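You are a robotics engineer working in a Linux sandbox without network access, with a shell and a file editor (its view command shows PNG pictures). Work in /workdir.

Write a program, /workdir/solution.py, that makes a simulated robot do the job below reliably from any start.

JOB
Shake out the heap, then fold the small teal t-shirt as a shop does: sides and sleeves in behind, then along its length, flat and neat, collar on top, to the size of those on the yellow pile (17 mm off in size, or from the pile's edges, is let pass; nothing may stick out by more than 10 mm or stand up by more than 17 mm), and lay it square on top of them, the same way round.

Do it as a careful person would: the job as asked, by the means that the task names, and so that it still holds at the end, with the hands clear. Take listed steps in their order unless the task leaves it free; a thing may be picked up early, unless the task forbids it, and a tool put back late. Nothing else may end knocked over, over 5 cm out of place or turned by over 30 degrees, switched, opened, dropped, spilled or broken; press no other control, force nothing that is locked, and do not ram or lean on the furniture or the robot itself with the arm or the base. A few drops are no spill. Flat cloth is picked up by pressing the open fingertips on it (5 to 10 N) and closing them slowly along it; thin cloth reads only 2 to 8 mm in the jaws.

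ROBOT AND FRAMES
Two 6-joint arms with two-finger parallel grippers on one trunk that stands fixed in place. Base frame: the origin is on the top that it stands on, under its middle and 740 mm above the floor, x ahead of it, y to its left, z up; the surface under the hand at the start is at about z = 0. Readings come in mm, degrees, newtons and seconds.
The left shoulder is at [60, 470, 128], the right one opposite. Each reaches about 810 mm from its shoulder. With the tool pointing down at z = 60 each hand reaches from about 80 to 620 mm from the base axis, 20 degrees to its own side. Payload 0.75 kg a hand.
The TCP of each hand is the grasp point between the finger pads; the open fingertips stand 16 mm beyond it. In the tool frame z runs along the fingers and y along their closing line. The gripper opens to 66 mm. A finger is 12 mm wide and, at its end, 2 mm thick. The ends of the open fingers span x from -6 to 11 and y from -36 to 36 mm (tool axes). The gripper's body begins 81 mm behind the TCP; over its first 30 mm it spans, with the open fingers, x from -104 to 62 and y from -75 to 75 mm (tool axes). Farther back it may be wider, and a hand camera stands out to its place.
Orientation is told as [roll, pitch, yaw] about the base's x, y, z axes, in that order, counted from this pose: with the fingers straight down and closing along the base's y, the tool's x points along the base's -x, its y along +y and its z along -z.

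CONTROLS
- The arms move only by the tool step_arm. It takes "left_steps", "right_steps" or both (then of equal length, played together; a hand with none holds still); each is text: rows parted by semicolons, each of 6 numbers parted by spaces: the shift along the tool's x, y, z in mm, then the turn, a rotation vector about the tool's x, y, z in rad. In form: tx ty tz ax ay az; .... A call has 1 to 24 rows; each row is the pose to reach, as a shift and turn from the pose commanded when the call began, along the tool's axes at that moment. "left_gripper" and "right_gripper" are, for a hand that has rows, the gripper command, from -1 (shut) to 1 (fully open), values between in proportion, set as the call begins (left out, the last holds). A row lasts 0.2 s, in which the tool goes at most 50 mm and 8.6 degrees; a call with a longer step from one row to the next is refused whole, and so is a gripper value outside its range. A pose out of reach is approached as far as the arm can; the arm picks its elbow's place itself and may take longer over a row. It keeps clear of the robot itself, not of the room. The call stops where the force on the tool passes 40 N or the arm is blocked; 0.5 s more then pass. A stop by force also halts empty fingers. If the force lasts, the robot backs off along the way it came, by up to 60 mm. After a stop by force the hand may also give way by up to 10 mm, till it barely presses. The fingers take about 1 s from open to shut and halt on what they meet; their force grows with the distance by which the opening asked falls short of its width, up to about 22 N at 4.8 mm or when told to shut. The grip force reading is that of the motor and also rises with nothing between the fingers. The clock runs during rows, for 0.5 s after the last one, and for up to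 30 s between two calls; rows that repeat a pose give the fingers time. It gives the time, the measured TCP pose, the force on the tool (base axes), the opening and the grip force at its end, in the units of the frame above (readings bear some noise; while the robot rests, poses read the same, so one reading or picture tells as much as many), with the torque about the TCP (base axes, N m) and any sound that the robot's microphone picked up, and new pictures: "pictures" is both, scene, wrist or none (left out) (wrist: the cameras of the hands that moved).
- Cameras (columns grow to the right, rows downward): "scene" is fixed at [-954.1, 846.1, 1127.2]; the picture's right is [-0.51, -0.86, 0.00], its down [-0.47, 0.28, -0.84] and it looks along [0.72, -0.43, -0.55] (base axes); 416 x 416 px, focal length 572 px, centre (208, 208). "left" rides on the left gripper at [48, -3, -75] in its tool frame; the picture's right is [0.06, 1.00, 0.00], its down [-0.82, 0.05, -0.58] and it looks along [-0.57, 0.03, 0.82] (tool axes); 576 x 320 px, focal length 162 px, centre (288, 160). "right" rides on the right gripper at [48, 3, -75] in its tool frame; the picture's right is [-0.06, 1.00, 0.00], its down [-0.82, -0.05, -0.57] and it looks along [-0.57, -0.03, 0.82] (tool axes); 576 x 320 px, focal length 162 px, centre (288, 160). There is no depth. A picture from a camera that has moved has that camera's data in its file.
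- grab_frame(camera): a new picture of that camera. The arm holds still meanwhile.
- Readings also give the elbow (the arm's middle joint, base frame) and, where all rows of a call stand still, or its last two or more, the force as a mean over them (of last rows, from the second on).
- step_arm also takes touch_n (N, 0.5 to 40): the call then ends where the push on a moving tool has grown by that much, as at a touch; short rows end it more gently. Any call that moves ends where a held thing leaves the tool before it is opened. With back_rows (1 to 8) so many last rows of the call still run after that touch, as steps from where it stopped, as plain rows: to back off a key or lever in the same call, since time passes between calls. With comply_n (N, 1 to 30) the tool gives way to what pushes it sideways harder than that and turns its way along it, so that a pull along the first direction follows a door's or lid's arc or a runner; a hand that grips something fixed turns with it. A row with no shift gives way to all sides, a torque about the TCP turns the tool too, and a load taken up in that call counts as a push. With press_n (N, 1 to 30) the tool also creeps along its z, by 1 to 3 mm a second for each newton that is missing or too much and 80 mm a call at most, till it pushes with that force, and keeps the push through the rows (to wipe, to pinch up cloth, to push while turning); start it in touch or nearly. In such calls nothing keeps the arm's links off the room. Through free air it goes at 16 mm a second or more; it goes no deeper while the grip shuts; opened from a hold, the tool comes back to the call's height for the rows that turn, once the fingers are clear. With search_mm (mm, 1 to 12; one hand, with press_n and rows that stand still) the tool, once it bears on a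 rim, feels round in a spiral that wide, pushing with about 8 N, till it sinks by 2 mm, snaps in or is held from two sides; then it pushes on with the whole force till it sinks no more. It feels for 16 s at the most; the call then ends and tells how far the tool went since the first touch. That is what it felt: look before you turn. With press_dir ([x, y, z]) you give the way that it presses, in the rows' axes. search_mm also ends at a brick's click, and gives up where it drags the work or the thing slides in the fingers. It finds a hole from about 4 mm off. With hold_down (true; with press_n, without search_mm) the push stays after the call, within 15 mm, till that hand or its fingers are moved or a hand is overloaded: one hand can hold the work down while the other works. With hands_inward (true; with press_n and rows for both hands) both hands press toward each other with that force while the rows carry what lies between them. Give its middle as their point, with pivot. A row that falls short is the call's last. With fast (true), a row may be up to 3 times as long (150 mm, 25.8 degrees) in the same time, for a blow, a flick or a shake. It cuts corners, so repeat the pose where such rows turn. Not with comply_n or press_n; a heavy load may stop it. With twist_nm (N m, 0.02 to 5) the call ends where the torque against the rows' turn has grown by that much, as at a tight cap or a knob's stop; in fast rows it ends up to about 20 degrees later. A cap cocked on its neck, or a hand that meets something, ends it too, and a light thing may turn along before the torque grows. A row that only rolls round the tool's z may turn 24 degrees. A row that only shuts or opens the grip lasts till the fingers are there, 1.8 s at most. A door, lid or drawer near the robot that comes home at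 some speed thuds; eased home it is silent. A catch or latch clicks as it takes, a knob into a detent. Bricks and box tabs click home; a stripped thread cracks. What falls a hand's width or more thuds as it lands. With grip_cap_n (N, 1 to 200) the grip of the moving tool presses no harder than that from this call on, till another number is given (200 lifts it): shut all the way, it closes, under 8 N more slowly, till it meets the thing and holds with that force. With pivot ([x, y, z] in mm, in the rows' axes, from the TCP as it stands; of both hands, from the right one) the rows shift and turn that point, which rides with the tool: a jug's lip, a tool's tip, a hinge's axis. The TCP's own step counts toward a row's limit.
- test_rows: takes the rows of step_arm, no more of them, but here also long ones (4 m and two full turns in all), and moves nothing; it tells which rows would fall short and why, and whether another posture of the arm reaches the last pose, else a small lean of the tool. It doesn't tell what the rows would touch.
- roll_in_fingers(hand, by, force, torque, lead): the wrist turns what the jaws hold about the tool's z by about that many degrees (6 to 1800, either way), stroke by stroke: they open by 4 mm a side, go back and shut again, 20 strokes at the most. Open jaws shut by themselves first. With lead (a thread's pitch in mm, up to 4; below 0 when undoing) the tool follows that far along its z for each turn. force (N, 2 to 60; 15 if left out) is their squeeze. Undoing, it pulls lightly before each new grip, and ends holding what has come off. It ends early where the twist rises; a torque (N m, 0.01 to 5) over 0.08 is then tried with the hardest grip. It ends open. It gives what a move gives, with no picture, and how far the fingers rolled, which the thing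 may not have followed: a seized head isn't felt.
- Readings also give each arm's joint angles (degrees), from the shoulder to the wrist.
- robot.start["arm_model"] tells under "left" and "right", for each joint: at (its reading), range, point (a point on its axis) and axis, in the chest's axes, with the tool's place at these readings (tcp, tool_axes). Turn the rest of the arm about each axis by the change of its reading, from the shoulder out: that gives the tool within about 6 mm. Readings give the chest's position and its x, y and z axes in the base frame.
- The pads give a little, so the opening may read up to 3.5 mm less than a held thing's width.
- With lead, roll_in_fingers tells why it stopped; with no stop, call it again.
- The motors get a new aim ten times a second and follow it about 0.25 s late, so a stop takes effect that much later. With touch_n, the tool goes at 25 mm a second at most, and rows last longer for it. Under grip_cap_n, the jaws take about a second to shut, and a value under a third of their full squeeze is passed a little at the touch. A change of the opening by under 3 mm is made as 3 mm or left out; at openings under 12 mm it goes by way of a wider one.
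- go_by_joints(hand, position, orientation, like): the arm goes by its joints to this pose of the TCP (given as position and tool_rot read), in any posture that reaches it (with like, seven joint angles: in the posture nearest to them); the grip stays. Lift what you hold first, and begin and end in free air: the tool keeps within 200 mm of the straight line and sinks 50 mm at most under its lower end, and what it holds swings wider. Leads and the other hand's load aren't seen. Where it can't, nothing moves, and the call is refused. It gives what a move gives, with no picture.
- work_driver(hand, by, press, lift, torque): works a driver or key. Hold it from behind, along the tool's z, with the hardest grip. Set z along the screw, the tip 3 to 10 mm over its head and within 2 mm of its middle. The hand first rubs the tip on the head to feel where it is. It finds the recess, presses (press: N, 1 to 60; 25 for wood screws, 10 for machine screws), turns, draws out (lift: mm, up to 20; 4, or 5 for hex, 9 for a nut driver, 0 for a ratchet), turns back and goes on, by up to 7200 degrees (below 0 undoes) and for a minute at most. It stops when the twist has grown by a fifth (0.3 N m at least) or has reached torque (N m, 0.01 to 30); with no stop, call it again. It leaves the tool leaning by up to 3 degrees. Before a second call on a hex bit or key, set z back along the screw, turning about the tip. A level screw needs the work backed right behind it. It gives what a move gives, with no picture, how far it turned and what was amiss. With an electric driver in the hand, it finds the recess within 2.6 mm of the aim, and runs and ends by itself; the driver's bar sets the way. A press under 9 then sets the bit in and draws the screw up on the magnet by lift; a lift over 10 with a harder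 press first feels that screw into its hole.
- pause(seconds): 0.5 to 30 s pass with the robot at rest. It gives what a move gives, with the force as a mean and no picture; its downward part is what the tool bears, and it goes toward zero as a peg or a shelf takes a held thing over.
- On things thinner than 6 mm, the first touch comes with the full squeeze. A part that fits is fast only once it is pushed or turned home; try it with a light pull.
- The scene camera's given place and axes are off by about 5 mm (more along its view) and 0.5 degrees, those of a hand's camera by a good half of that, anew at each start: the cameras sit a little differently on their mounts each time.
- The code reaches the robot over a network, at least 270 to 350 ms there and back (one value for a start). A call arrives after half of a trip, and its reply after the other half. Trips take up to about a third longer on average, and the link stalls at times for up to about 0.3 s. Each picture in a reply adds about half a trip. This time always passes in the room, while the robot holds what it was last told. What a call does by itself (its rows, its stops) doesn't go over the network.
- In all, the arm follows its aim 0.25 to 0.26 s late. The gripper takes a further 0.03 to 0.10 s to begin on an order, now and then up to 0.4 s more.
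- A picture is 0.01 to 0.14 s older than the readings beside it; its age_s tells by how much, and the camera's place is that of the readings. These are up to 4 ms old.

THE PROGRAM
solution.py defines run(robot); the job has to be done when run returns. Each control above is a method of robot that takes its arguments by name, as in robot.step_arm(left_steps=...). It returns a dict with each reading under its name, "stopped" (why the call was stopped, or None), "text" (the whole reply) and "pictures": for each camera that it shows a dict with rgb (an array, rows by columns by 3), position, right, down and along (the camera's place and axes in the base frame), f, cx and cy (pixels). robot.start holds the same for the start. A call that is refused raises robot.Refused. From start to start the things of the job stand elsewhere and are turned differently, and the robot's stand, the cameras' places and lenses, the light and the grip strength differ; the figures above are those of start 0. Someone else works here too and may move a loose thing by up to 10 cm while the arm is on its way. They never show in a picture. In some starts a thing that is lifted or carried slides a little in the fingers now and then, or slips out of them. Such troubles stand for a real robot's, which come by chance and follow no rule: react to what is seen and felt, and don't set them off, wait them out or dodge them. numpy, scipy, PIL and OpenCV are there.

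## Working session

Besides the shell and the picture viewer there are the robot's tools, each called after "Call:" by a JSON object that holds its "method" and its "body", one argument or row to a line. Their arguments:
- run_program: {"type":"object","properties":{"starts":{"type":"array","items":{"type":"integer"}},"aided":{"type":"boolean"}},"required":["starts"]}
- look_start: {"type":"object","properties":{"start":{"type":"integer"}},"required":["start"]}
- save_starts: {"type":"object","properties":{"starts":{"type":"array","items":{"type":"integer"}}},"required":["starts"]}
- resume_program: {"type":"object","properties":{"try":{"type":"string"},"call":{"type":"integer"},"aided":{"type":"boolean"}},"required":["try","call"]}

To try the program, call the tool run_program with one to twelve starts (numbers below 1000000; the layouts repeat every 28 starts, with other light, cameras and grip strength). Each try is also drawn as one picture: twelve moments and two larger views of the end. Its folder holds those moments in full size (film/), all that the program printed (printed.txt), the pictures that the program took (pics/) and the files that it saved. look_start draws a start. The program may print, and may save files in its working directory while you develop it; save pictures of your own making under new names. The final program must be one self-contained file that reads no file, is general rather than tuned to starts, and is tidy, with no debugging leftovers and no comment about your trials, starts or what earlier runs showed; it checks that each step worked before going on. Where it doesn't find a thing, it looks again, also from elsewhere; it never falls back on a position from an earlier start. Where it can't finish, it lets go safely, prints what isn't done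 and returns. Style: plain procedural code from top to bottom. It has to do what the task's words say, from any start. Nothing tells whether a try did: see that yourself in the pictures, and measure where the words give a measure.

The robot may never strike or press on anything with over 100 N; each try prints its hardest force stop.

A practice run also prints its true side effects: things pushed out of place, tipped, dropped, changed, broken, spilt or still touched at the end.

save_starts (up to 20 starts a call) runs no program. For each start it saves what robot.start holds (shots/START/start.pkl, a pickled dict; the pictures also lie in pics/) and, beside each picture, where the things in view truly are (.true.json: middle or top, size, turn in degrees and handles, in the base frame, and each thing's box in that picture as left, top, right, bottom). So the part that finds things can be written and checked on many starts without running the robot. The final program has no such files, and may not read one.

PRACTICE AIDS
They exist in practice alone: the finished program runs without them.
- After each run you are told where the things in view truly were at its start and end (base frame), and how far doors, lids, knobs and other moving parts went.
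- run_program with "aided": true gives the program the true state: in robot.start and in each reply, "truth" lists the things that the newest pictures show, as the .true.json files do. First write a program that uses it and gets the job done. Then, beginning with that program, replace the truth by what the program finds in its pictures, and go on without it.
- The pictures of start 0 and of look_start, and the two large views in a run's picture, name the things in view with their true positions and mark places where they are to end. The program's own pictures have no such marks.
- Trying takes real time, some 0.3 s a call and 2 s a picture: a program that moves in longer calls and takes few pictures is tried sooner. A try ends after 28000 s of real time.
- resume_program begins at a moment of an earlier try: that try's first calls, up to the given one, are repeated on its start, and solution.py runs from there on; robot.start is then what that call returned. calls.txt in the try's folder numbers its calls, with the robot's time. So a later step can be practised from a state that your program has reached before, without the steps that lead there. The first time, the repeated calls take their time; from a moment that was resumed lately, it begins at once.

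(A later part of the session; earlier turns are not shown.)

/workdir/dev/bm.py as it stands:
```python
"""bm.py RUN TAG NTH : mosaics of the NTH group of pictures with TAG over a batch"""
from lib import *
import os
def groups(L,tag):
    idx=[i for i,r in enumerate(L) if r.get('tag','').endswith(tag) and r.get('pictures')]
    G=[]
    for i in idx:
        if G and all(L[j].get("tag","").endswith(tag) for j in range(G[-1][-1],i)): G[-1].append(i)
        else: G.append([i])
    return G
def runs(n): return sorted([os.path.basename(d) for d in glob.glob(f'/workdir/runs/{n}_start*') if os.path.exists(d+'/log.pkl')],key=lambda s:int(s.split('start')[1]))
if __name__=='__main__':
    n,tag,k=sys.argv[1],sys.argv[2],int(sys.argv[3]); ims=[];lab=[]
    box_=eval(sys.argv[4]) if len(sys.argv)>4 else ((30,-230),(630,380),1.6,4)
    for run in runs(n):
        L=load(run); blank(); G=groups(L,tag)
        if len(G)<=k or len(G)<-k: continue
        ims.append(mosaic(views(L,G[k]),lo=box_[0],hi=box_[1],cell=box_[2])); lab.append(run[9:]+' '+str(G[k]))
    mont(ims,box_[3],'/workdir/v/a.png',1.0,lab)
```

```bash
cd /workdir; cat src/d_survey.py src/e_spread.py
```

```text
# ---------------------------------------------------------------- looking at the table

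HALF_SHIRT = np.array([[14, 0], [9, 38], [0, 52], [16, 78], [39, 131], [76, 212], [102, 243], [185, 198], [189, 158],
                       [437, 158], [437, 0]], float)
SHIRT_LENGTH, HALF_WIDTH = HALF_SHIRT[-2]
CELL = 2.0
TABLE = grid((-40, -420), (680, 460), CELL)
CALIBRATION_POSES = {
    "left": [[230, 280, 354, 0, 0, 0], [333, 178, 334, 10, 0, 50], [252, 76, 285, 15, 0, 0],
             [404, 76, 245, 20, 0, 90], [334, 146, 315, 20, 0, 150], [284, -68, 187, 35, 0, 60]],
    "right": [[300, -250, 354, 0, 0, 0], [332, -198, 334, 10, 0, -50], [298, -302, 284, -10, 0, 0],
              [380, -330, 244, 0, 0, -90], [334, -247, 315, 20, 0, -150], [400, -400, 234, 0, 0, -60]]}
OPEN_FINGERS = np.array([[0, 126], [90, 132], [226, 109], [243, 117], [243, 142], [196, 262], [168, 304], [392, 304],
                         [368, 275], [331, 146], [335, 120], [345, 117], [478, 155], [576, 156], [576, 320], [0, 320]])


def look_from(routes, **options):
    go(routes, rest=2, pictures="wrist", **options)
    return [view_of(hand, STATE["reply"]) for hand in routes]


def learn_the_room():
    """Find the pile and the basket, and calibrate both arms on the edges of the pile's board and of the table."""
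    views = []
    for shift in ([0, 0, 0], [-30, 20, 25], [30, 10, -15]):
        for poses in zip(*CALIBRATION_POSES.values()):
            views += look_from({hand: pose + np.r_[shift, 0, 0, 0] for hand, pose in zip(HANDS, poses)}, grip=1)
        left, right = ([view for view in views if view["hand"] == hand] for hand in HANDS)
        pile = rough_pile(right)
        if pile is not None and calibrate(views, pile):
            STATE["pile"], STATE["basket"] = rough_pile(right), find_basket(left)
            return go({"left": easy_pose("left", [330, 230, 320], Y), "right": PARK["right"]})
    raise Unfinished("the yellow pile and its board were not found")


def shirt_pixels(view):
    """Masks of the shirt with its print, of the pile, and of the robot."""
    warm = view["yellow"] | view["orange"]
    count, labels = cv2.connectedComponents(warm.astype(np.uint8))
    yellow_share = np.bincount(labels.ravel(), view["yellow"].ravel(), count) / np.bincount(labels.ravel())
    pile = warm & (yellow_share[labels] > 0.4) & (np.bincount(labels.ravel())[labels] > 150)
    shirt = cv2.morphologyEx((view["teal"] | warm & ~pile).astype(np.uint8), cv2.MORPH_CLOSE, np.ones((3, 3))) > 0
    fingers = cv2.fillPoly(np.zeros(shirt.shape, np.uint8), [OPEN_FINGERS], 1)[:, ::OWN_SIDE[view["hand"]]] > 0
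    return shirt, pile, fingers | grown(view["dark"], 7)


def largest(mask):
    count, labels = cv2.connectedComponents(cv2.morphologyEx(mask.astype(np.uint8), cv2.MORPH_OPEN, np.ones((3, 3))))
    sizes = np.bincount(labels.ravel(), minlength=2)[1:]
    return labels == 1 + sizes.argmax()


def from_above(views, height=4.0):
    """The views joined into maps of the table; the nearest and steepest view counts most.

    The footprint is where all views see the shirt, which also holds for a tall heap.
    """
    points = raised(TABLE, height)
    weights, sums, footprint = 1e-12, 0.0, True
    for view in views:
        shirt, pile, robot = shirt_pixels(view)
        pixels, ray = project(view, points), points - view["eye"]
        visible = sample(robot, pixels, 1.0) < 0.01
        weight = visible * (300 * ray[..., 2] ** 2 / np.linalg.norm(ray, axis=-1) ** 3) ** 6
        here = np.stack([sample(mask, pixels) for mask in (shirt, pile, shirt & (view["orange"] | view["yellow"]))])
        weights, sums = weights + weight, sums + weight * here
        footprint = footprint & (~visible | (here[0] + here[1] > 0.1))
    shirt, pile, emblem = sums / weights > 0.5
    return {"shirt": largest(shirt), "footprint": largest(shirt & footprint), "pile": largest(pile), "print": emblem}


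def area(mask):
    return mask.sum() * CELL ** 2


def survey(stations=(150, 320, 490), height=4.0):
    """Look over the free part of the table with both hands."""
    views = []
    for x in sorted(stations, reverse=bool(STATE["pose"]["left"][0] > np.mean(stations))):
        views += look_from({"left": easy_pose("left", [x, 220, 300], Y), "right": easy_pose("right", [x, -40, 300], Y)}, grip=1)
    sight = from_above(views, height)
    if area(sight["shirt"]) < 5000:
        raise Unfinished("the teal shirt was not found")
    return sight


def end_of(shirt, direction):
    """The outermost bit of cloth in a direction, and the way it points."""
    points = TABLE[shirt]
    tip = points[np.argmax(points @ direction)]
    tip = points[np.linalg.norm(points - tip, axis=1) < 10].mean(0)
    outward = unit(tip - points[np.linalg.norm(points - tip, axis=1) < 45].mean(0))
    return tip + 3 * outward, outward


def rim(mask, place, axis, side, stations):
    """How far a mask reaches along one of a place's axes, to one side, at some stations on the other."""
    points = local(TABLE[mask], place)
    return side * np.array([np.max(side * points[np.abs(points[:, 1 - axis] - station) < 1.5, axis], initial=-999) + 0.5
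                            for station in stations])


def fitted_line(stations, values):
    """Slope, offset and unevenness of the line through most of some values."""
    first, second = np.triu_indices(len(stations), len(stations) // 3)
    slope = np.median((values[second] - values[first]) / (stations[second] - stations[first]))
    offset = np.median(values - slope * stations)
    return slope, offset, np.percentile(np.abs(values - slope * stations - offset), 90)


def outline():
    """Points all round the flat shirt in its own frame, whose x runs from the collar to the hem."""
    half = np.vstack([np.linspace(a, b, int(np.linalg.norm(b - a) / 6), endpoint=False) for a, b in zip(HALF_SHIRT, HALF_SHIRT[1:])])
    return np.vstack([half, half * [1, -1]])


def depth_in(mask):
    """A function that tells how far points lie inside a mask."""
    inside, outside = (cv2.distanceTransform(part.astype(np.uint8), cv2.DIST_L2, 5) for part in (mask, ~mask))
    depth = CELL * (inside - outside - mask + 0.5)
    return lambda points: map_coordinates(depth, (points - TABLE[0, 0]).T / CELL, order=1, cval=-99.0)


def fitted_outline(depth, points, place):
    """The place near a rough one where points lie best on a mask's edge, and how far each is off."""
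    fit = least_squares(lambda place: depth(placed(points, place)), place, loss="cauchy", f_scale=3.0)
    return fit.x, np.abs(fit.fun)


def top_edge(y):
    """Points on the edge that runs from sleeve to sleeve over the collar."""
    return np.stack([np.interp(np.abs(y), HALF_SHIRT[:7, 1], HALF_SHIRT[:7, 0]), y], -1)


def find_shoulders(shirt):
    """The shirt's place as its collar tells it; None unless that lies flat and free, with both shoulders or a sleeve."""
    contours = cv2.findContours(shirt.astype(np.uint8), cv2.RETR_EXTERNAL, cv2.CHAIN_APPROX_NONE)[0]
    edge = TABLE[tuple(max(contours, key=len)[:, 0, ::-1].T)]
    depth, best, found = depth_in(shirt), 2.8, None
    for right, left in ((-140, 140), (-85, 215), (-215, 85)):
        points, places = top_edge(np.arange(right, left + 1, 5.0)), []
        chord = points[-1] - points[0]
        for k, start in enumerate(edge):
            onward = np.roll(edge, -k, 0)[::-1] - start
            angle = heading(onward[np.argmax(np.linalg.norm(onward, axis=1) > np.linalg.norm(chord))]) - heading(chord)
            places.append(np.r_[placed(-points[0], np.r_[start, angle]), wrap(angle)])
        place, errors = fitted_outline(depth, points, min(places, key=lambda place: np.mean(depth(placed(points, place)) ** 2)))
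        say("shoulders", place, np.sqrt(np.mean(errors ** 2)))
        if np.sqrt(np.mean(errors ** 2)) < best:
            best, found = np.sqrt(np.mean(errors ** 2)), place
    return found


def find_hem(shirt):
    """The shirt's place as its lower part tells it; None unless that lies flat and free."""
    patch, best, place = grid((-252, -252), (253, 253), 3 * CELL), 0.93, None
    for angle in range(0, 360, 4):
        inside, margin, around = (drawn(placed(box(length, 2 * HALF_WIDTH + extra) - [75, 0], np.array([0, 0, angle])), patch)
                                  for length, extra in ((134, -16), (166, 16), (210, 60)))
        around *= (1 - margin) * (patch @ toward(angle) > -150)
        score = cv2.filter2D(shirt[::3, ::3].astype(np.float32), -1, inside / inside.sum() - around / around.sum(),
                             borderType=cv2.BORDER_CONSTANT)
        if score.max() > best:
            best, place = score.max(), np.r_[TABLE[::3, ::3].reshape(-1, 2)[score.argmax()], angle]
    if place is None:
        return None
    across, along = np.arange(-110.0, 111, 5), np.arange(-150.0, -44, 5)
    slope, offset, uneven = fitted_line(across, rim(shirt, place, 0, 1, across))
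    left, right = (rim(shirt, place, 1, side, along) for side in (1, -1))
    say("hem", place, best, uneven, np.percentile(np.abs(left - right - 2 * HALF_WIDTH), 80))
    if uneven > 10 or np.percentile(np.abs(left - right - 2 * HALF_WIDTH), 80) > 26:
        return None
    place = np.r_[placed([offset, np.median(left + right) / 2], place), place[2] - np.degrees(slope)]
    return np.r_[placed([-SHIRT_LENGTH, 0], place), place[2]]


def grip_on(mask, place, point, outward, depth):
    """A grip on the cloth's edge near a point of a place's frame; outward is an angle in that frame."""
    spot = np.r_[placed(point, place), place[2] + outward]
    return {"point": placed([np.median(rim(mask, spot, 0, 1, [-4, 0, 4])) - depth, 0], spot), "inward": -toward(spot[2])}


def fitted_box(mask, place):
    """Place, length and width of a nearly rectangular thing, from a rough place of it."""
    for _ in range(3):
        points = local(TABLE[mask], place)
        low, high = np.percentile(points, [15, 85], axis=0)
        along = np.arange(low[0], high[0], 4.0)
        slopes = [fitted_line(along, rim(mask, place, 1, side, along))[0] for side in (1, -1)]
        place = np.r_[placed((low + high) / 2, place), place[2] + np.degrees(np.mean(slopes))]
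    half = (high - low) / 2
    ends = np.array([[side * np.percentile(side * rim(mask, place, axis, side, np.linspace(-1, 1, 31) * half[1 - axis]), 70)
                      for axis in (0, 1)] for side in (-1, 1)])
    return np.r_[placed(ends.mean(0), place), place[2]], ends[1] - ends[0]


def look_at_pile(height):
    """Maps from the right hand above the pile, true at some height."""
    views = []
    for x, y in ((-75, 25), (25, -10)):
        views += look_from({"right": easy_pose("right", np.r_[STATE["pile"][:2] + [x, y], 275], Y)}, grip=1)
    return from_above(views, height)

# ---------------------------------------------------------------- shaking out

TRAIL_FROM, TRAIL_TO = np.array([425.0, -10.0, 500.0]), np.array([170.0, 260.0, 170.0])
TRAIL_WAY = unit((TRAIL_FROM - TRAIL_TO)[:2])


def pinch_end(hand, shirt, directions):
    """Pinch the first of the cloth's ends that the hand can get at."""
    ends = (end_of(shirt, direction) for direction in directions)
    pinch(({hand: {"point": tip - 28 * outward, "inward": -outward}} for tip, outward in ends), width=48, slack=40)


def hang_and_trail():
    """Shake the shirt from the left hand and trail it on the table, so that its lowest end lies apart.

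    Returns the cloth's footprint and how far that end is from the hand along the cloth.
    """
    carry({"left": shifted("left", STATE["pose"]["left"], Z * 150)})
    shake({"left": [easy_pose("left", [380, 80, z], period=360.0) for z in (550, 470)]})
    carry({"left": easy_pose("left", TRAIL_FROM, period=360.0)}, rest=2)
    carry({"left": [easy_pose("left", point, period=360.0) for point in np.linspace(TRAIL_FROM, TRAIL_TO, 4)[1:]]}, step=35)
    views = look_from({"right": easy_pose("right", [260, -40, 260], Y)}, grip=1)
    views += look_from({"right": easy_pose("right", [420, -10, 260], Y)})
    shirt = from_above(views)["footprint"]
    if area(shirt) < 3000:
        raise Setback("the trailing shirt was not seen")
    held = where("left")
    return shirt, np.linalg.norm(end_of(shirt, TRAIL_WAY)[0] - held[:2]) + 0.55 * held[2]


def open_out(shirt):
    """Find two far ends of the crumpled shirt, shake it between them and lay it down."""
    points = TABLE[shirt]
    directions = sorted((toward(angle) for angle in range(0, 360, 20)),
                        key=lambda d: points.mean(0) @ d - (points @ d).max())
    pinch_end("left", shirt, directions)
    lengths = [0.0]
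    while True:
        shirt, length = hang_and_trail()
        say("length", length)
        lengths.append(length)
        if length > 470 or min(lengths[-2:]) > 435 or len(lengths) > 5:
            break
        carry({"left": shifted("left", STATE["pose"]["left"], [-20, 20, -125])})
        let_go({"left": np.zeros(2)})
        pinch_end("left", shirt, [TRAIL_WAY])
    pinch_end("right", shirt, [TRAIL_WAY])
    width = min(length - 65, 400)
    shake(pair([(300, 80, 470, 0), (300, 80, 390, 0)], width))
    carry(pair([(210, 80, 370, 0)], width), rest=2)
    carry(pair([(330, 80, 260, 0), (450, 80, 140, 0), (560, 80, 30, 0)], width), step=35)
    let_go(dict.fromkeys(HANDS, np.zeros(2)))


def folding_place():
    """Where the shirt is to lie: clear of the pile and, if the basket allows, with its cuff clear of the board."""
    place = np.array([145.0, 140.0, -20.0])
    while True:
        right_cuff, left_cuff = placed([[152, -238], [152, 238]], place)
        on_pile = (np.abs(local(placed(outline(), place), STATE["pile"])) < PILE_SIZE / 2 + 16).all(1).any()
        on_board = (np.abs(local(right_cuff, STATE["pile"])) < BOARD_SIZE / 2 + 2).all()
        if not on_pile and not (on_board and local(left_cuff, STATE["basket"])[1] < -BASKET_SIZE[1] / 2 - 55):
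            return place
        place[1] += 3


def shows_print(sight, place):
    """Whether the print is seen on the shirt's chest."""
    return area(sight["print"] & (drawn(placed(box(220, 200) + [140, 0], place), TABLE) > 0)) > 300


def edge_grips(shirt, place, facing, spots, outward, slack):
    """Pairs of grips for hands that face some way, at those spots and their mirror images where the edge lies about right."""
    depth, left = depth_in(shirt), np.sign(toward(facing) @ toward(place[2]))
    options = []
    for spot in spots:
        points = np.array([grip_on(shirt, place, spot * [1, side], outward, 22)["point"] for side in (left, -left)])
        grips = pair_grips(points, -toward(place[2] + outward))
        astray = np.abs(local(points - 22 * grips["left"]["inward"], place)[:, 0] - spot[0]).max()
        if abs(wrap(facing)) < 105 and astray < slack and depth(points).min() > 13 and pinch_poses(grips):
            options.append(grips)
    return options


def shoulder_hold(shirt, place):
    return edge_grips(shirt, place, place[2], top_edge(np.array([175, 160, 145, 130, 110])), 180, 36)


def hem_hold(shirt, place, facing):
    return edge_grips(shirt, place, facing, np.array([[SHIRT_LENGTH, y] for y in (135, 120, 105)]), 0, 25)


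def lay_by_shoulders(options, place):
    """Shake the shirt by its shoulders and lay it at the folding place, the collar toward the robot."""
    pinch(options)
    middle, width, facing = held_at()
    goal, held = folding_place(), local(middle, place)[0]
    hang = SHIRT_LENGTH - held + 18
    carry(pair([(*(middle + 0.3 * ([330, 80] - middle)), 130, facing), (330, 90, 330, (facing + goal[2]) / 2),
                (350, 90, hang + 110, goal[2])], width))
    shake(pair([(350, 90, hang + 110, goal[2]), (350, 90, hang + 50, goal[2])], width))
    way = [(*placed([held - 7 + x, 0], goal), z, goal[2]) for x, z in
           ((hang + 18, hang + 15), (hang - 75, hang - 35), (0.5 * hang, 0.57 * hang), (0.22 * hang, 0.29 * hang), (25, 35), (0, 14))]
    carry(pair(way[:1], width), rest=4)
    carry(pair(way[1:], width), step=35)
    let_go(dict.fromkeys(HANDS, -22 * toward(goal[2])))


def change_hands(width):
    """Put the hem down pointing to the right, and take each corner with the other hand."""
    carry(pair([(300, 130, 440, -45), (300, 130, 300, -80), (300, 130, 170, -80), (300, 70, 90, -80), (300, 10, 22, -80)], width))
    middle, _, facing = held_at()
    let_go(dict.fromkeys(HANDS, 8 * toward(facing)))
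    go(pair([(300, 60, 200, -60), (300, 60, 260, 0)], 340))
    shirt = survey((220, 400))["shirt"]
    go(pair([(300, 30, 200, 60)], 340))
    pinch(hem_hold(shirt, np.r_[middle - (SHIRT_LENGTH - 20) * toward(facing), facing], facing + 180), width=44)
    carry(pair([(300, 60, 200, 90), (300, 80, 400, 45)], held_at()[1]))


def lay_by_hem(options, swap):
    """Shake the shirt by its hem and lay it out, the collar toward the robot. A swap of the hands turns it over."""
    pinch(options)
    middle, width, facing = held_at()
    carry(pair([(*(middle + [300, 80]) / 2, 200, facing), (300, 80, 400, facing / 2)], width))
    if swap:
        carry(pair([(300, 100, 480, 0)], width))
        change_hands(width)
        width = held_at()[1]
    shake(pair([(300, 80, 510, 0), (300, 80, 450, 0)], width))
    goal = folding_place() + [10, -10, 8]
    way = [(*placed([x, 0], goal), z, goal[2]) for x, z in ((-30, 460), (-30, 430), (120, 290), (280, 140), (385, 42), (420, 20))]
    carry(pair(way[:1], width), rest=4)
    carry(pair(way[1:], width), step=35)
    let_go(dict.fromkeys(HANDS, 18 * toward(goal[2])))


def lies_ready(sight, place, leeway):
    """The shirt's exact place if it lies flat and face down where it can be folded, else None.

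    The sleeves and the hem's corners end up inside, so they may be less exact.
    """
    points = outline()
    place, errors = fitted_outline(depth_in(sight["shirt"]), points, place)
    allowed = leeway * np.where((np.abs(points[:, 1]) < 130) | (points[:, 0] > 230), 14, 32)
    allowed[np.linalg.norm(np.abs(points) - HALF_SHIRT[-2], axis=1) < 45] = 24 * leeway
    astray = place - folding_place()
    say("ready?", place, "astray", astray, "err", (errors - allowed).max(), "at", points[np.argmax(errors - allowed)], "print", area(sight["print"]))
    if (errors > allowed).any() or shows_print(sight, place):
        return None
    return place if np.linalg.norm(astray[:2]) < 40 and abs(wrap(astray[2])) < 8 else None


def find_shirt(shirt):
    """The shirt's place as told by its collar and by its hem, each None unless it lies free."""
    collar, hem = find_shoulders(shirt), find_hem(shirt)
    if collar is None and hem is not None and np.abs(rim(shirt, hem, 0, -1, [-50, 50])).max() < 30:
        collar = hem
    return collar, hem


def lay_better(sight, collar, hem):
    """Take the best hold that the shirt offers and lay it anew. Tells whether it offered one."""
    face_up = any(shows_print(sight, place) for place in (collar, hem) if place is not None)
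    by_shoulders = [] if collar is None else shoulder_hold(sight["shirt"], collar)
    by_hem, turning = ([] if hem is None else hem_hold(sight["shirt"], hem, hem[2] + way) for way in (0, 180))
    if face_up and (turning or by_hem):
        lay_by_hem(turning or by_hem, not turning)
    elif by_shoulders:
        lay_by_shoulders(by_shoulders, collar)
    elif by_hem or turning:
        lay_by_hem(by_hem or turning, False)
    return bool(by_shoulders or by_hem or turning)


def spread():
    """Work on the shirt until it lies ready to be folded. Returns its mask and its place."""
    lays, leeway = 0, 1.0
    for _ in range(20):
        sight = survey()
        collar, hem = find_shirt(sight["shirt"])
        place = None if collar is None else lies_ready(sight, collar, leeway)
        if place is not None:
            return sight["shirt"], place
        if collar is not None and hem is not None and not shows_print(sight, collar):
            leeway = min(leeway + 0.15, 1.6)
        try:
            if lays < 6 and lay_better(sight, collar, hem):
                lays += 1
            else:
                lays = 0
                open_out(sight["footprint"])
        except Setback as setback:
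            say("SETBACK", setback)
            lays += 2
            put_down()
    raise Unfinished("the shirt would not lie flat")
```

```bash
cd /workdir; cat src/f_fold.py src/z_dev.py dev/x9.py
```

```text
# ---------------------------------------------------------------- folding

FOLDED_SIZE = np.array([224.0, 186.0])


def arc(start, end, height):
    """Points of the flattened half circle on which an edge of the cloth is turned over."""
    angles = np.linspace(0, np.pi, 7)[1:, None]
    flat = start + (end - start) * (1 - np.cos(angles)) / 2
    return np.c_[flat, 14 + (height - 14) * angles / np.pi + 0.4 * np.linalg.norm(end - start) * np.sin(angles)]


def mirrored(point, line):
    return placed(local(point, line) * [1, -1], line)


def turning(grip, line, height):
    """A grip with the line that it is to be mirrored at, and the spin of the fingers that this takes."""
    spin = wrap(2 * (line[2] - heading(grip["inward"])) + 180)
    return grip | {"line": line, "end": mirrored(grip["point"], line), "spin": spin, "height": height}


def beside(place, y):
    return np.r_[placed([0, y], place), place[2]]


def sleeve_grips(shirt, place, crease):
    side = np.sign(crease)
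    spots = [([x, side * y], 62) for x, y in ((143, 220), (125, 230))] + [(top_edge(side * y), 155) for y in (215, 200, 185)]
    return [turning(grip_on(shirt, place, spot, side * outward, 22), beside(place, crease), 30) for spot, outward in spots]


def hem_grips(shirt, place, crease):
    side = np.sign(crease)
    end = rim(shirt, place, 0, 1, side * np.arange(80, 105, 5)).mean()
    widths = side * rim(shirt, place, 1, side, end - np.arange(20, 70, 5))
    inset = 24 + 5 * np.argmax(widths > widths.max() - 10)
    return [turning(grip_on(shirt, place, [end - x, crease], side * 90, 20), beside(place, crease), 20) for x in (inset, inset + 15)]


def turn_over(options):
    """Pinch an edge of the cloth and turn it over. The fingers end pointing back along it and comb it flat."""
    grips = pinch(options, slack=10)
    routes, ways = {}, {}
    for hand, grip in grips.items():
        route, ways[hand] = [where(hand)], toward(heading(grip["inward"]) + grip["spin"])
        axes, trailing = frame(hand, route[0])[1], unit(np.r_[-0.58 * ways[hand], -1])
        for k, tip in enumerate(arc(route[0][:2], mirrored(grip["held"], grip["line"]), grip["height"]), 1):
            spun = turn(Z * grip["spin"] * k / 6) @ axes
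            route.append(easy_pose(hand, tip, spun[:, 1], unit(axes[:, 2] * (6 - k) + trailing * k), route[-1][5], 360.0))
        routes[hand] = route[1:]
    carry(routes, step=25, rest=1)
    settle({hand: route[-1] for hand, route in routes.items()})
    let_go({hand: 25 * way for hand, way in ways.items()})


def crease_of(shirt, place, side):
    """How far a long edge lies from the shirt's middle, from the shoulder to the hem."""
    values = rim(shirt, place, 1, side, np.arange(50, 420, 10.0))
    say("crease", values[::4].astype(int))
    return values


def middle_line(shirt, place):
    """The shirt's place with its axis from the middle of the collar to the middle of the lower body."""
    collar = fitted_outline(depth_in(shirt), top_edge(np.arange(-110, 111, 4.0)), place)[0][:2]
    stations = np.arange(300, 385, 5.0)
    waist = placed([stations.mean(), np.mean([rim(shirt, place, 1, side, stations) for side in (1, -1)])], place)
    return np.r_[collar, heading(waist - collar)]


def fold_right(shirt, place):
    crease = -FOLDED_SIZE[1] / 2 - 6
    turn_over({"left": sleeve, "right": hem} for sleeve in sleeve_grips(shirt, place, crease) for hem in hem_grips(shirt, place, crease))
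    return survey((190, 450))["shirt"]


def fold_left(shirt, place):
    crease = FOLDED_SIZE[1] / 2 + np.clip(np.median(crease_of(shirt, place, -1)) + FOLDED_SIZE[1] / 2, -8, 8)
    say("aim", crease)
    for grips, extra in ((hem_grips, 4), (sleeve_grips, -2))[::V["order"]]:
        turn_over({"left": grip} for grip in grips(shirt, place, crease + extra))
        shirt = survey((190, 450))["shirt"]
        crease_of(shirt, place, 1)
    crease_of(shirt, place, -1)
    return shirt


def end_grips(mask, place, size, end, depth, insets, **extra):
    """Pairs of grips near the corners of one end of a strip."""
    near_end = end * (size[0] / 2 - np.arange(30, 75, 5))
    left, right = (np.median(rim(mask, place, 1, side, near_end)) for side in (1, -1))
    outward, options = 90 - 90 * end, []
    for inset in insets:
        points = np.array([grip_on(mask, place, [0, y], outward, depth)["point"] for y in (left - inset, right + inset)])
        options.append({hand: grip | extra for hand, grip in pair_grips(points, -toward(place[2] + outward)).items()})
    return options


def fold_length(strip, place):
    """Bring the hem to the shoulders. Returns the packet's mask."""
    place, size = fitted_box(strip, place)
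    say("strip", place, size)
    grips = pinch(end_grips(strip, place, size, 1, 24, (20, 15)), width=42)
    middle, width, facing = held_at()
    line = np.r_[placed([V["line"], 0], place), place[2] + 90]
    end = mirrored(np.mean([grip["held"] for grip in grips.values()], axis=0), line)
    say("hem held", local(middle, place), width, facing - place[2], "end", local(end, place))
    routes = pair(np.c_[arc(middle, end, V["hem_end"]), np.linspace(facing, 2 * place[2] - facing, 6)], width)
    carry(routes, step=30, rest=1)
    settle({hand: route[-1] for hand, route in routes.items()})
    let_go(dict.fromkeys(HANDS, -25 * toward(place[2])))
    return survey((140, 290), 14)["shirt"]


def stack(packet, place):
    """Lift the packet by its fold and draw it over the pile from the collar end, which turns its front up."""
    go({"left": PARK["left"]})
    pile, pile_size = fitted_box(look_at_pile(PILE_TOP - 8)["pile"], STATE["pile"])
    STATE["pile"] = pile
    place, size = fitted_box(packet, place)
    say("piled", pile, pile_size, "packet", place, size)
    pinch(end_grips(packet, place, size, 1, V["depth"], (24, 18), cants=V["cants"]), width=V["width"], scoop=V["cants"][0], thickness=1)
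    stay(HANDS, pictures="wrist")
    middle, width, _ = held_at()
    held = local(middle, place)
    say("held", held, width)
    hang = size[0] / 2 + held[0] + 8
    lift = [(*placed(held - [hang * x, 0], place), z, place[2]) for x, z in ((0.1, 70), (0.4, 190), (0.5, hang + 80))]
    carry(pair(lift, width), step=30, pictures="both")
    way = [(*placed([hang * x - held[0], held[1]], pile), PILE_TOP + z, pile[2]) for x, z in
           ((1.1, hang + 20), (1.1, hang - 8), (0.75, 0.83 * hang), (0.5, 0.6 * hang), (0.22, 0.32 * hang), (0.1, 40), (0, V["end"]))]
    routes = pair_freely([(*placed([hang - held[0], 110], pile), PILE_TOP + hang + 30, pile[2])] + way, width)
    carry({hand: route[:2] for hand, route in routes.items()}, step=30, rest=2, pictures="both")
    carry({hand: route[2:5] for hand, route in routes.items()}, step=25, pictures="scene")
    carry({hand: route[5:] for hand, route in routes.items()}, step=20, rest=1)
    settle({hand: route[-1] for hand, route in routes.items()})
    stay(HANDS, pictures="both")
    let_go(dict.fromkeys(HANDS, -V["comb"] * toward(pile[2])))
    go({"left": [easy_pose("left", [250, 50, 250], roll_near=STATE["pose"]["left"][5]), PARK["left"]]})
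    say("laid", *fitted_box(look_at_pile(PILE_TOP + 18)["shirt"], pile))


def pat(hand, spots, closing, height):
    """Press the cloth down with the open fingers at some spots."""
    for spot in spots:
        pose = easy_pose(hand, np.r_[spot, height + 55], closing)
        go({hand: pose}, grip=jaws(36))
        go({hand: shifted(hand, pose, -40 * Z)}, step=20)
        stay([hand], press_n=7, rest=5)
        go({hand: pose})

# ================================================================ DEV ONLY
import pickle, time, os, traceback
LOG = []
T0 = time.time()

def say(*a):
    with open("trace.txt", "a") as f:
        print(*[np.round(x, 1).tolist() if isinstance(x, (np.ndarray, float, np.floating)) else x for x in a], file=f)

def teal_truth(r=None):
    for e in ([r] if r else LOG[::-1]):
        for t in e.get("truth") or []:
            if "teal" in t["name"]:
                return t

class Spy:
    def __init__(self, robot):
        self.robot, self.start, self.Refused = robot, robot.start, robot.Refused
        LOG.append(dict(robot.start))
    def __getattr__(self, name):
        def call(**kw):
            r = getattr(self.robot, name)(**kw)
            import inspect
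            tag = ">".join(f.function for f in inspect.stack()[1:8][::-1] if f.function not in ("move", "stay", "run", "<module>", "main", "go", "carry", "_run_code", "look_from"))
            LOG.append(dict(r, call=name, args=kw, tag=tag, offsets=dict(STATE["offsets"]), mount=dict(STATE["mount"])))
            txt = []
            if "left_position" in r:
                old, STATE["reply"] = STATE["reply"], r
                for h in HANDS:
                    if h + "_steps" in kw:
                        txt.append(f"{h[0]}:{np.round(where(h)).astype(int).tolist()} F{np.round(r[h+'_contact_force']).astype(int).tolist()} o{r[h+'_opening']} g{r[h+'_gripper_force']:.0f}")
                STATE["reply"] = old
            if "pile" in STATE and "left_position" in r:
                old, STATE["reply"] = STATE["reply"], r
                B = [balls(h, where(h)) for h in HANDS]
                STATE["reply"] = old
                if min(gap(*B), room_gap(B[0]), room_gap(B[1])) < 10: txt.append(f"!!gaps {gap(*B):.0f} {room_gap(B[0]):.0f} {room_gap(B[1]):.0f}")
            say(f"[{len(LOG)-1}] {tag} t={r.get('t', 0):.1f} real={time.time()-T0:.0f}", *txt, "STOP " + r["stopped"] if r.get("stopped") else "",
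                *[f"{k}: {r[k]}" for k in r if "out of reach" in k or "sound" in k])
            t = teal_truth(r) if r.get("pictures") else None
            if t:
                say("      T", [[int(v) for v in c] for c in t["own_corners"]], "neck", t["neck"], "top", t["top_z"], "open", t["lies_open"])
            if (r.get("t", 0) > STATE.get("cap", 9999) or time.time() - T0 > STATE.get("realcap", 99999)) and r.get("pictures"):
                raise KeyError("cap")
            return r
        return call

main = run
def run(robot):
    try:
        main(Spy(robot))
    except KeyError as e:
        say("CAP" if "cap" in str(e) else traceback.format_exc())
    except Exception:
        say(traceback.format_exc())
        print("EXC", traceback.format_exc()[-300:])
    pickle.dump(LOG, open("log.pkl", "wb"))

def restore0(robot, run, call):
    """Take over calibration and bookkeeping in a resumed try."""
    begin(robot)
    old = pickle.load(open(f"/workdir/runs/{run}/log.pkl", "rb"))
    STATE["offsets"], STATE["mount"] = old[-1]["offsets"], old[-1]["mount"]
    for line in open(f"/workdir/runs/{run}/trace.txt"):
        if line.startswith("pile [") and "basket" in line:
            STATE["pile"], STATE["basket"] = (np.array(eval(part)) for part in line[5:].split(" basket "))
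    for hand in HANDS:
        resync(hand)
        tcp, axes = STATE["command"][hand]
        STATE["command"][hand] = tcp + 5 * Z, axes
if "restore" not in globals(): restore = restore0
def stereo_views():
    for x, y, c in ((-90, 0, Y), (60, 0, Y), (0, -70, X), (0, 70, X)):
        look_from({"right": easy_pose("right", np.r_[STATE["pile"][:2] + [x + 30, y], 210], c)}, grip=1)

def run(robot):
    global V
    n = int("0" + os.getcwd().split("start")[-1]) if "start" in os.getcwd() else 0
    V = dict(order=-1 if n % 3 == 0 else 1)
    begin(robot)
    STATE["cap"], STATE["realcap"] = 400, 5000
    learn_the_room()
    say("pile", STATE["pile"], "basket", STATE["basket"])
    shirt, place = spread()
    STATE["cap"] = 999
    place = middle_line(shirt, place)
    say("READY", place)
    try:
        shirt = fold_left(fold_right(shirt, place), place)
        stack(fold_length(shirt, place), place)
    except Setback:
        stay(HANDS, pictures="both")
        raise
    pile = STATE["pile"]
    stereo_views()
    pat("right", placed([[70, 70], [70, -70]], pile), toward(pile[2]), PILE_TOP + 20)
    say("patted", *fitted_box(look_at_pile(PILE_TOP + 18)["shirt"], pile))
```

```bash
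cd /workdir; cat runs/030_start129/trace.txt | cut -c1-260; cd dev; python sk.py 030_start129
```

```text
[1] survey t=399.8 real=5 l:[189, 221, 293, 0, 0, -62] F[1, 0, -2] o66.0 g0 r:[191, -35, 288, 5, 0, 73] F[3, 11, 7] o66.0 g0 
      T [[583, 60, 15], [536, -41, 19], [265, 156, 13], [265, 84, 29]] neck [169.0, 135.0, 2.0] top 30.0 open 0.6
[2] survey t=402.9 real=9 l:[468, 222, 292, 11, 0, -31] F[-3, 2, -2] o66.0 g0 r:[468, -40, 292, 39, 0, 40] F[-6, -5, -4] o66.0 g0 
      T [[583, 60, 15], [536, -41, 19], [265, 156, 13], [265, 84, 29]] neck [169.0, 135.0, 2.0] top 30.0 open 0.6
strip [367.2, 75.4, -20.8] [429.7, 200.3]
[3] fold_length>pinch t=407.3 real=15 l:[574, 73, 121, 33, -25, 47] F[-11, 6, 0] o42.0 g0 r:[524, -78, 124, 22, 14, -25] F[-8, -6, -2] o42.0 g0 
[4] fold_length>pinch>nip t=409.4 real=22 l:[589, 69, 25, 31, -25, 48] F[-11, 5, 1] o42.0 g0 r:[538, -81, 24, 16, 15, -27] F[-11, -6, -1] o42.0 g0 
[5] fold_length>pinch>nip t=410.8 real=29 l:[594, 68, 12, 28, -25, 49] F[-12, 6, 4] o42.1 g0 r:[541, -80, 9, 13, 15, -28] F[-12, -8, 2] o41.8 g0 
[6] fold_length>pinch>nip t=412.4 real=38 l:[593, 69, 11, 29, -25, 48] F[11, -5, 8] o41.7 g0 r:[541, -80, 9, 13, 14, -28] F[-13, -8, 9] o41.5 g0 
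[7] fold_length>pinch>nip t=413.9 real=48 l:[588, 72, 12, 29, -25, 48] F[7, -3, 8] o41.6 g0 r:[541, -80, 9, 14, 14, -28] F[3, 2, 8] o41.8 g0 
[8] fold_length>pinch>nip t=415.4 real=58 l:[588, 71, 12, 29, -25, 48] F[4, -1, 8] o41.6 g0 r:[541, -80, 9, 14, 14, -29] F[15, 7, 7] o42.6 g2 
[9] fold_length>pinch>nip t=416.9 real=66 l:[588, 71, 12, 29, -25, 48] F[-4, 3, 8] o41.6 g0 r:[537, -81, 9, 15, 14, -29] F[6, 1, 7] o42.7 g2 
[10] fold_length>pinch>nip t=419.1 real=79 l:[570, 70, 10, 30, -25, 48] F[10, -5, 10] o2.4 g33 r:[512, -69, 9, 14, 14, -28] F[10, 5, 10] o2.8 g33 
hem held [188.8, -8.4] 150.6 -1.7 end [-185.6, -8.7]
[11] fold_length t=424.9 real=112 l:[214, 203, 29, 11, -12, 48] F[1, 0, 4] o2.3 g33 r:[167, 63, 32, 24, -3, 7] F[1, 2, 2] o2.8 g33 
[12] fold_length>settle t=426.2 real=120 l:[213, 205, 28, 11, -12, 48] F[0, -2, -1] o2.3 g33 r:[167, 63, 32, 24, -3, 7] F[1, 1, 2] o2.8 g32 
[13] fold_length>settle t=427.5 real=128 l:[212, 206, 28, 10, -12, 48] F[-1, 0, -3] o2.3 g33 r:[167, 62, 31, 24, -3, 7] F[0, 2, 2] o2.8 g33 
[14] fold_length>let_go t=433.7 real=157 l:[213, 206, 29, 10, -12, 48] F[2, -1, 0] o22.3 g0 r:[166, 61, 29, 24, -3, 7] F[1, 2, 1] o21.8 g0 
[15] fold_length>let_go t=435.0 real=164 l:[193, 212, 39, 11, -11, 45] F[4, -5, -2] o22.3 g0 r:[141, 68, 35, 24, -5, 10] F[-1, -7, 0] o21.8 g0 
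[16] fold_length>let_go t=436.6 real=169 l:[190, 216, 160, 11, -11, 45] F[0, 0, -2] o22.3 g0 r:[143, 69, 145, 22, -5, 9] F[0, 1, -4] o21.8 g0 
[17] fold_length>survey t=441.0 real=176 l:[136, 221, 293, 0, 0, -73] F[1, 1, -1] o66.0 g0 r:[139, -40, 288, 2, 0, 79] F[-2, -4, -5] o66.0 g0 
      T [[195, 209, 14], [166, 73, 8], [264, 156, 11], [263, 86, 25]] neck [168.0, 134.0, 2.0] top 46.0 open 0.3
[18] fold_length>survey t=443.6 real=179 l:[285, 220, 293, 0, 0, -48] F[-4, 4, -5] o66.0 g0 r:[289, -41, 296, 15, 0, 61] F[0, 0, 2] o66.0 g0 
      T [[195, 209, 14], [166, 73, 8], [264, 156, 11], [263, 86, 25]] neck [168.0, 134.0, 2.0] top 46.0 open 0.3
[19] stack t=446.1 real=182 l:[329, 398, 271, -1, 0, 0] F[6, -2, 4] o66.0 g0 
[20] stack>look_at_pile t=452.0 real=188 r:[88, -203, 272, -3, 0, -67] F[1, 5, 4] o66.0 g0 
[21] stack>look_at_pile t=454.1 real=191 r:[54, -231, 269, -6, 0, -88] F[0, 6, 3] o66.0 g0 
      T [[195, 209, 14], [166, 73, 8], [264, 156, 11], [263, 86, 25]] neck [168.0, 134.0, 2.0] top 46.0 open 0.3
[22] stack>look_at_pile t=460.1 real=197 r:[148, -268, 268, -8, 0, 58] F[-1, 0, 0] o66.0 g0 
[23] stack>look_at_pile t=461.6 real=199 r:[152, -269, 268, -8, 0, 65] F[-2, -4, -3] o66.0 g0 
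      T [[195, 209, 14], [166, 73, 8], [264, 156, 11], [263, 86, 25]] neck [168.0, 134.0, 2.0] top 46.0 open 0.3
piled [132.3, -253.6, -8.4] [207.8, 175.6] packet [266.6, 115.5, -17.8] [216.8, 210.9]
[24] stack>pinch t=466.3 real=203 l:[374, 162, 123, -2, -20, 65] F[-6, 4, 0] o44.0 g0 r:[321, 10, 124, 15, 13, -10] F[-3, -7, -1] o44.0 g0 
[25] stack>pinch>nip t=468.3 real=209 l:[391, 152, 31, -1, -20, 66] F[1, 0, 2] o44.0 g0 r:[337, 10, 32, 16, 13, -10] F[-1, 1, 3] o44.0 g0 
[26] stack>pinch>nip t=469.8 real=219 l:[393, 154, 8, -1, -21, 65] F[1, -1, 6] o44.0 g0 r:[338, 11, 12, 17, 13, -10] F[0, -1, 11] o43.9 g0 
[27] stack>pinch>nip t=471.3 real=231 l:[393, 154, 7, 0, -21, 65] F[7, -4, 8] o44.2 g1 r:[338, 11, 12, 17, 13, -10] F[2, 3, 9] o44.0 g0 
[28] stack>pinch>nip t=472.8 real=241 l:[390, 157, 7, 0, -21, 65] F[9, -6, 8] o44.4 g1 r:[338, 11, 12, 17, 13, -10] F[4, 5, 6] o44.2 g1 
[29] stack>pinch>nip t=474.4 real=252 l:[389, 157, 7, 0, -21, 65] F[9, -6, 8] o44.3 g1 r:[338, 11, 12, 17, 13, -10] F[7, 8, 7] o44.3 g1 
[30] stack>pinch>nip t=475.9 real=262 l:[389, 157, 7, 0, -21, 65] F[9, -5, 8] o44.3 g1 r:[335, 10, 13, 18, 13, -10] F[4, -1, 8] o44.2 g1 
[31] stack>pinch>nip t=478.3 real=284 l:[368, 164, 10, 0, -21, 65] F[6, -6, 9] o5.1 g33 r:[310, 20, 15, 18, 13, -10] F[7, 8, 9] o5.0 g33 
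[32] stack t=479.6 real=297 l:[368, 164, 10, 0, -21, 65] F[6, -4, 9] o5.1 g33 r:[309, 20, 15, 18, 13, -10] F[7, 6, 8] o5.0 g33 
      T [[194, 215, 12], [161, 76, 7], [260, 158, 11], [260, 89, 26]] neck [165.0, 136.0, 2.0] top 37.0 open 0.3
held [75.6, -0.6] 155.4
[33] stack t=483.2 real=326 l:[272, 196, 262, 8, -13, 55] F[1, -2, -3] o4.8 g33 r:[223, 46, 262, 24, 0, 1] F[-2, -9, -5] o4.7 g33 
      T [[260, 221, 67], [199, 51, 75], [256, 153, 128], [224, 101, 154]] neck [262.0, 104.0, 53.0] top 272.0 open 0.1
[34] stack t=490.0 real=362 l:[276, -197, 257, 56, 0, 16] F[0, 1, 1] o4.5 g33 r:[253, -349, 254, -9, 1, -49] F[4, 3, 2] o4.6 g33 
      T [[277, -200, 62], [224, -396, 78], [269, -256, 114], [242, -295, 149]] neck [278.0, -297.0, 51.0] top 272.0 open 0.1
[35] stack t=493.1 real=383 l:[159, -180, 163, 36, 0, 15] F[-1, 2, 0] o4.4 g33 r:[141, -331, 160, -26, 1, -19] F[1, 0, 2] o4.6 g33 
      T [[279, -189, 14], [172, -404, 4], [242, -270, 58], [185, -295, 67]] neck [273.0, -309.0, 11.0] top 177.0 open 0.2
[36] stack t=496.4 real=409 l:[78, -165, 65, 39, -6, 8] F[3, -8, 2] o3.9 g33 r:[47, -316, 71, -20, -1, 13] F[2, 2, 5] o4.4 g33 
[37] stack>settle t=497.8 real=422 l:[65, -163, 64, 38, -6, 8] F[0, -2, -2] o3.9 g33 r:[46, -318, 72, -20, -1, 13] F[0, 7, 0] o4.4 g33 
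[38] stack>settle t=499.1 real=431 l:[65, -165, 73, 38, -6, 8] F[0, 0, -3] o3.9 g33 r:[46, -320, 74, -20, -1, 13] F[1, 6, -1] o4.4 g33 
[39] stack t=500.3 real=441 l:[64, -165, 73, 38, -6, 8] F[0, -1, -3] o3.9 g33 r:[46, -320, 74, -20, -1, 13] F[1, 5, 0] o4.4 g33 
      T [[246, -151, 53], [174, -409, 2], [196, -253, 58], [149, -286, 54]] neck [250.0, -292.0, 44.0] top 90.0 open 0.3
[40] stack>let_go t=507.3 real=482 l:[63, -165, 76, 38, -6, 8] F[0, 0, -2] o21.8 g0 r:[46, -320, 74, -20, -1, 13] F[0, 0, 0] o22.4 g0 
[41] stack>let_go t=508.7 real=491 l:[41, -165, 81, 38, -4, 6] F[1, -10, -2] o21.8 g0 r:[24, -323, 81, -21, 2, 21] F[2, -1, -4] o22.4 g0 
[42] stack>let_go t=510.3 real=498 l:[39, -169, 202, 38, -4, 6] F[0, -1, -4] o21.8 g0 r:[23, -322, 206, -30, 2, 20] F[0, 0, -3] o22.4 g0 
[43] stack t=515.1 real=503 l:[332, 400, 274, 0, 0, 1] F[5, -2, 2] o21.8 g0 
[44] stack>look_at_pile t=519.5 real=507 r:[55, -230, 263, -4, 0, -89] F[-1, 1, -2] o65.8 g0 
      T [[246, -154, 51], [175, -409, 1], [196, -253, 58], [149, -287, 54]] neck [250.0, -292.0, 43.0] top 79.0 open 0.3
[45] stack>look_at_pile t=525.5 real=512 r:[150, -265, 266, -8, 0, 58] F[-2, -2, -3] o65.8 g0 
[46] stack>look_at_pile t=527.0 real=514 r:[153, -266, 266, -9, 0, 65] F[-2, -4, -4] o65.8 g0 
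      T [[246, -154, 51], [175, -409, 1], [196, -253, 58], [149, -287, 54]] neck [250.0, -292.0, 43.0] top 79.0 open 0.3
laid [138.6, -269.7, -26.4] [230.7, 220.2]
[47] stereo_views t=529.4 real=516 r:[73, -223, 202, -3, 0, 87] F[1, 4, 2] o65.8 g0 
      T [[246, -154, 51], [175, -409, 1], [196, -253, 58], [149, -287, 54]] neck [250.0, -292.0, 43.0] top 79.0 open 0.3
[48] stereo_views t=531.7 real=519 r:[217, -257, 201, 0, 0, 54] F[-2, -2, -3] o65.8 g0 
      T [[246, -154, 51], [175, -409, 1], [196, -253, 58], [149, -287, 54]] neck [250.0, -292.0, 43.0] top 79.0 open 0.3
[49] stereo_views t=536.0 real=523 r:[161, -165, 201, 0, 0, -18] F[-1, -5, -3] o65.8 g0 
      T [[246, -154, 51], [175, -409, 1], [196, -253, 58], [149, -287, 54]] neck [250.0, -292.0, 43.0] top 79.0 open 0.3
[50] stereo_views t=537.2 real=524 r:[161, -165, 201, 0, 0, -18] F[-2, -5, -3] o65.8 g0 
      T [[246, -154, 51], [175, -409, 1], [196, -253, 58], [149, -287, 54]] neck [250.0, -292.0, 43.0] top 79.0 open 0.3
```

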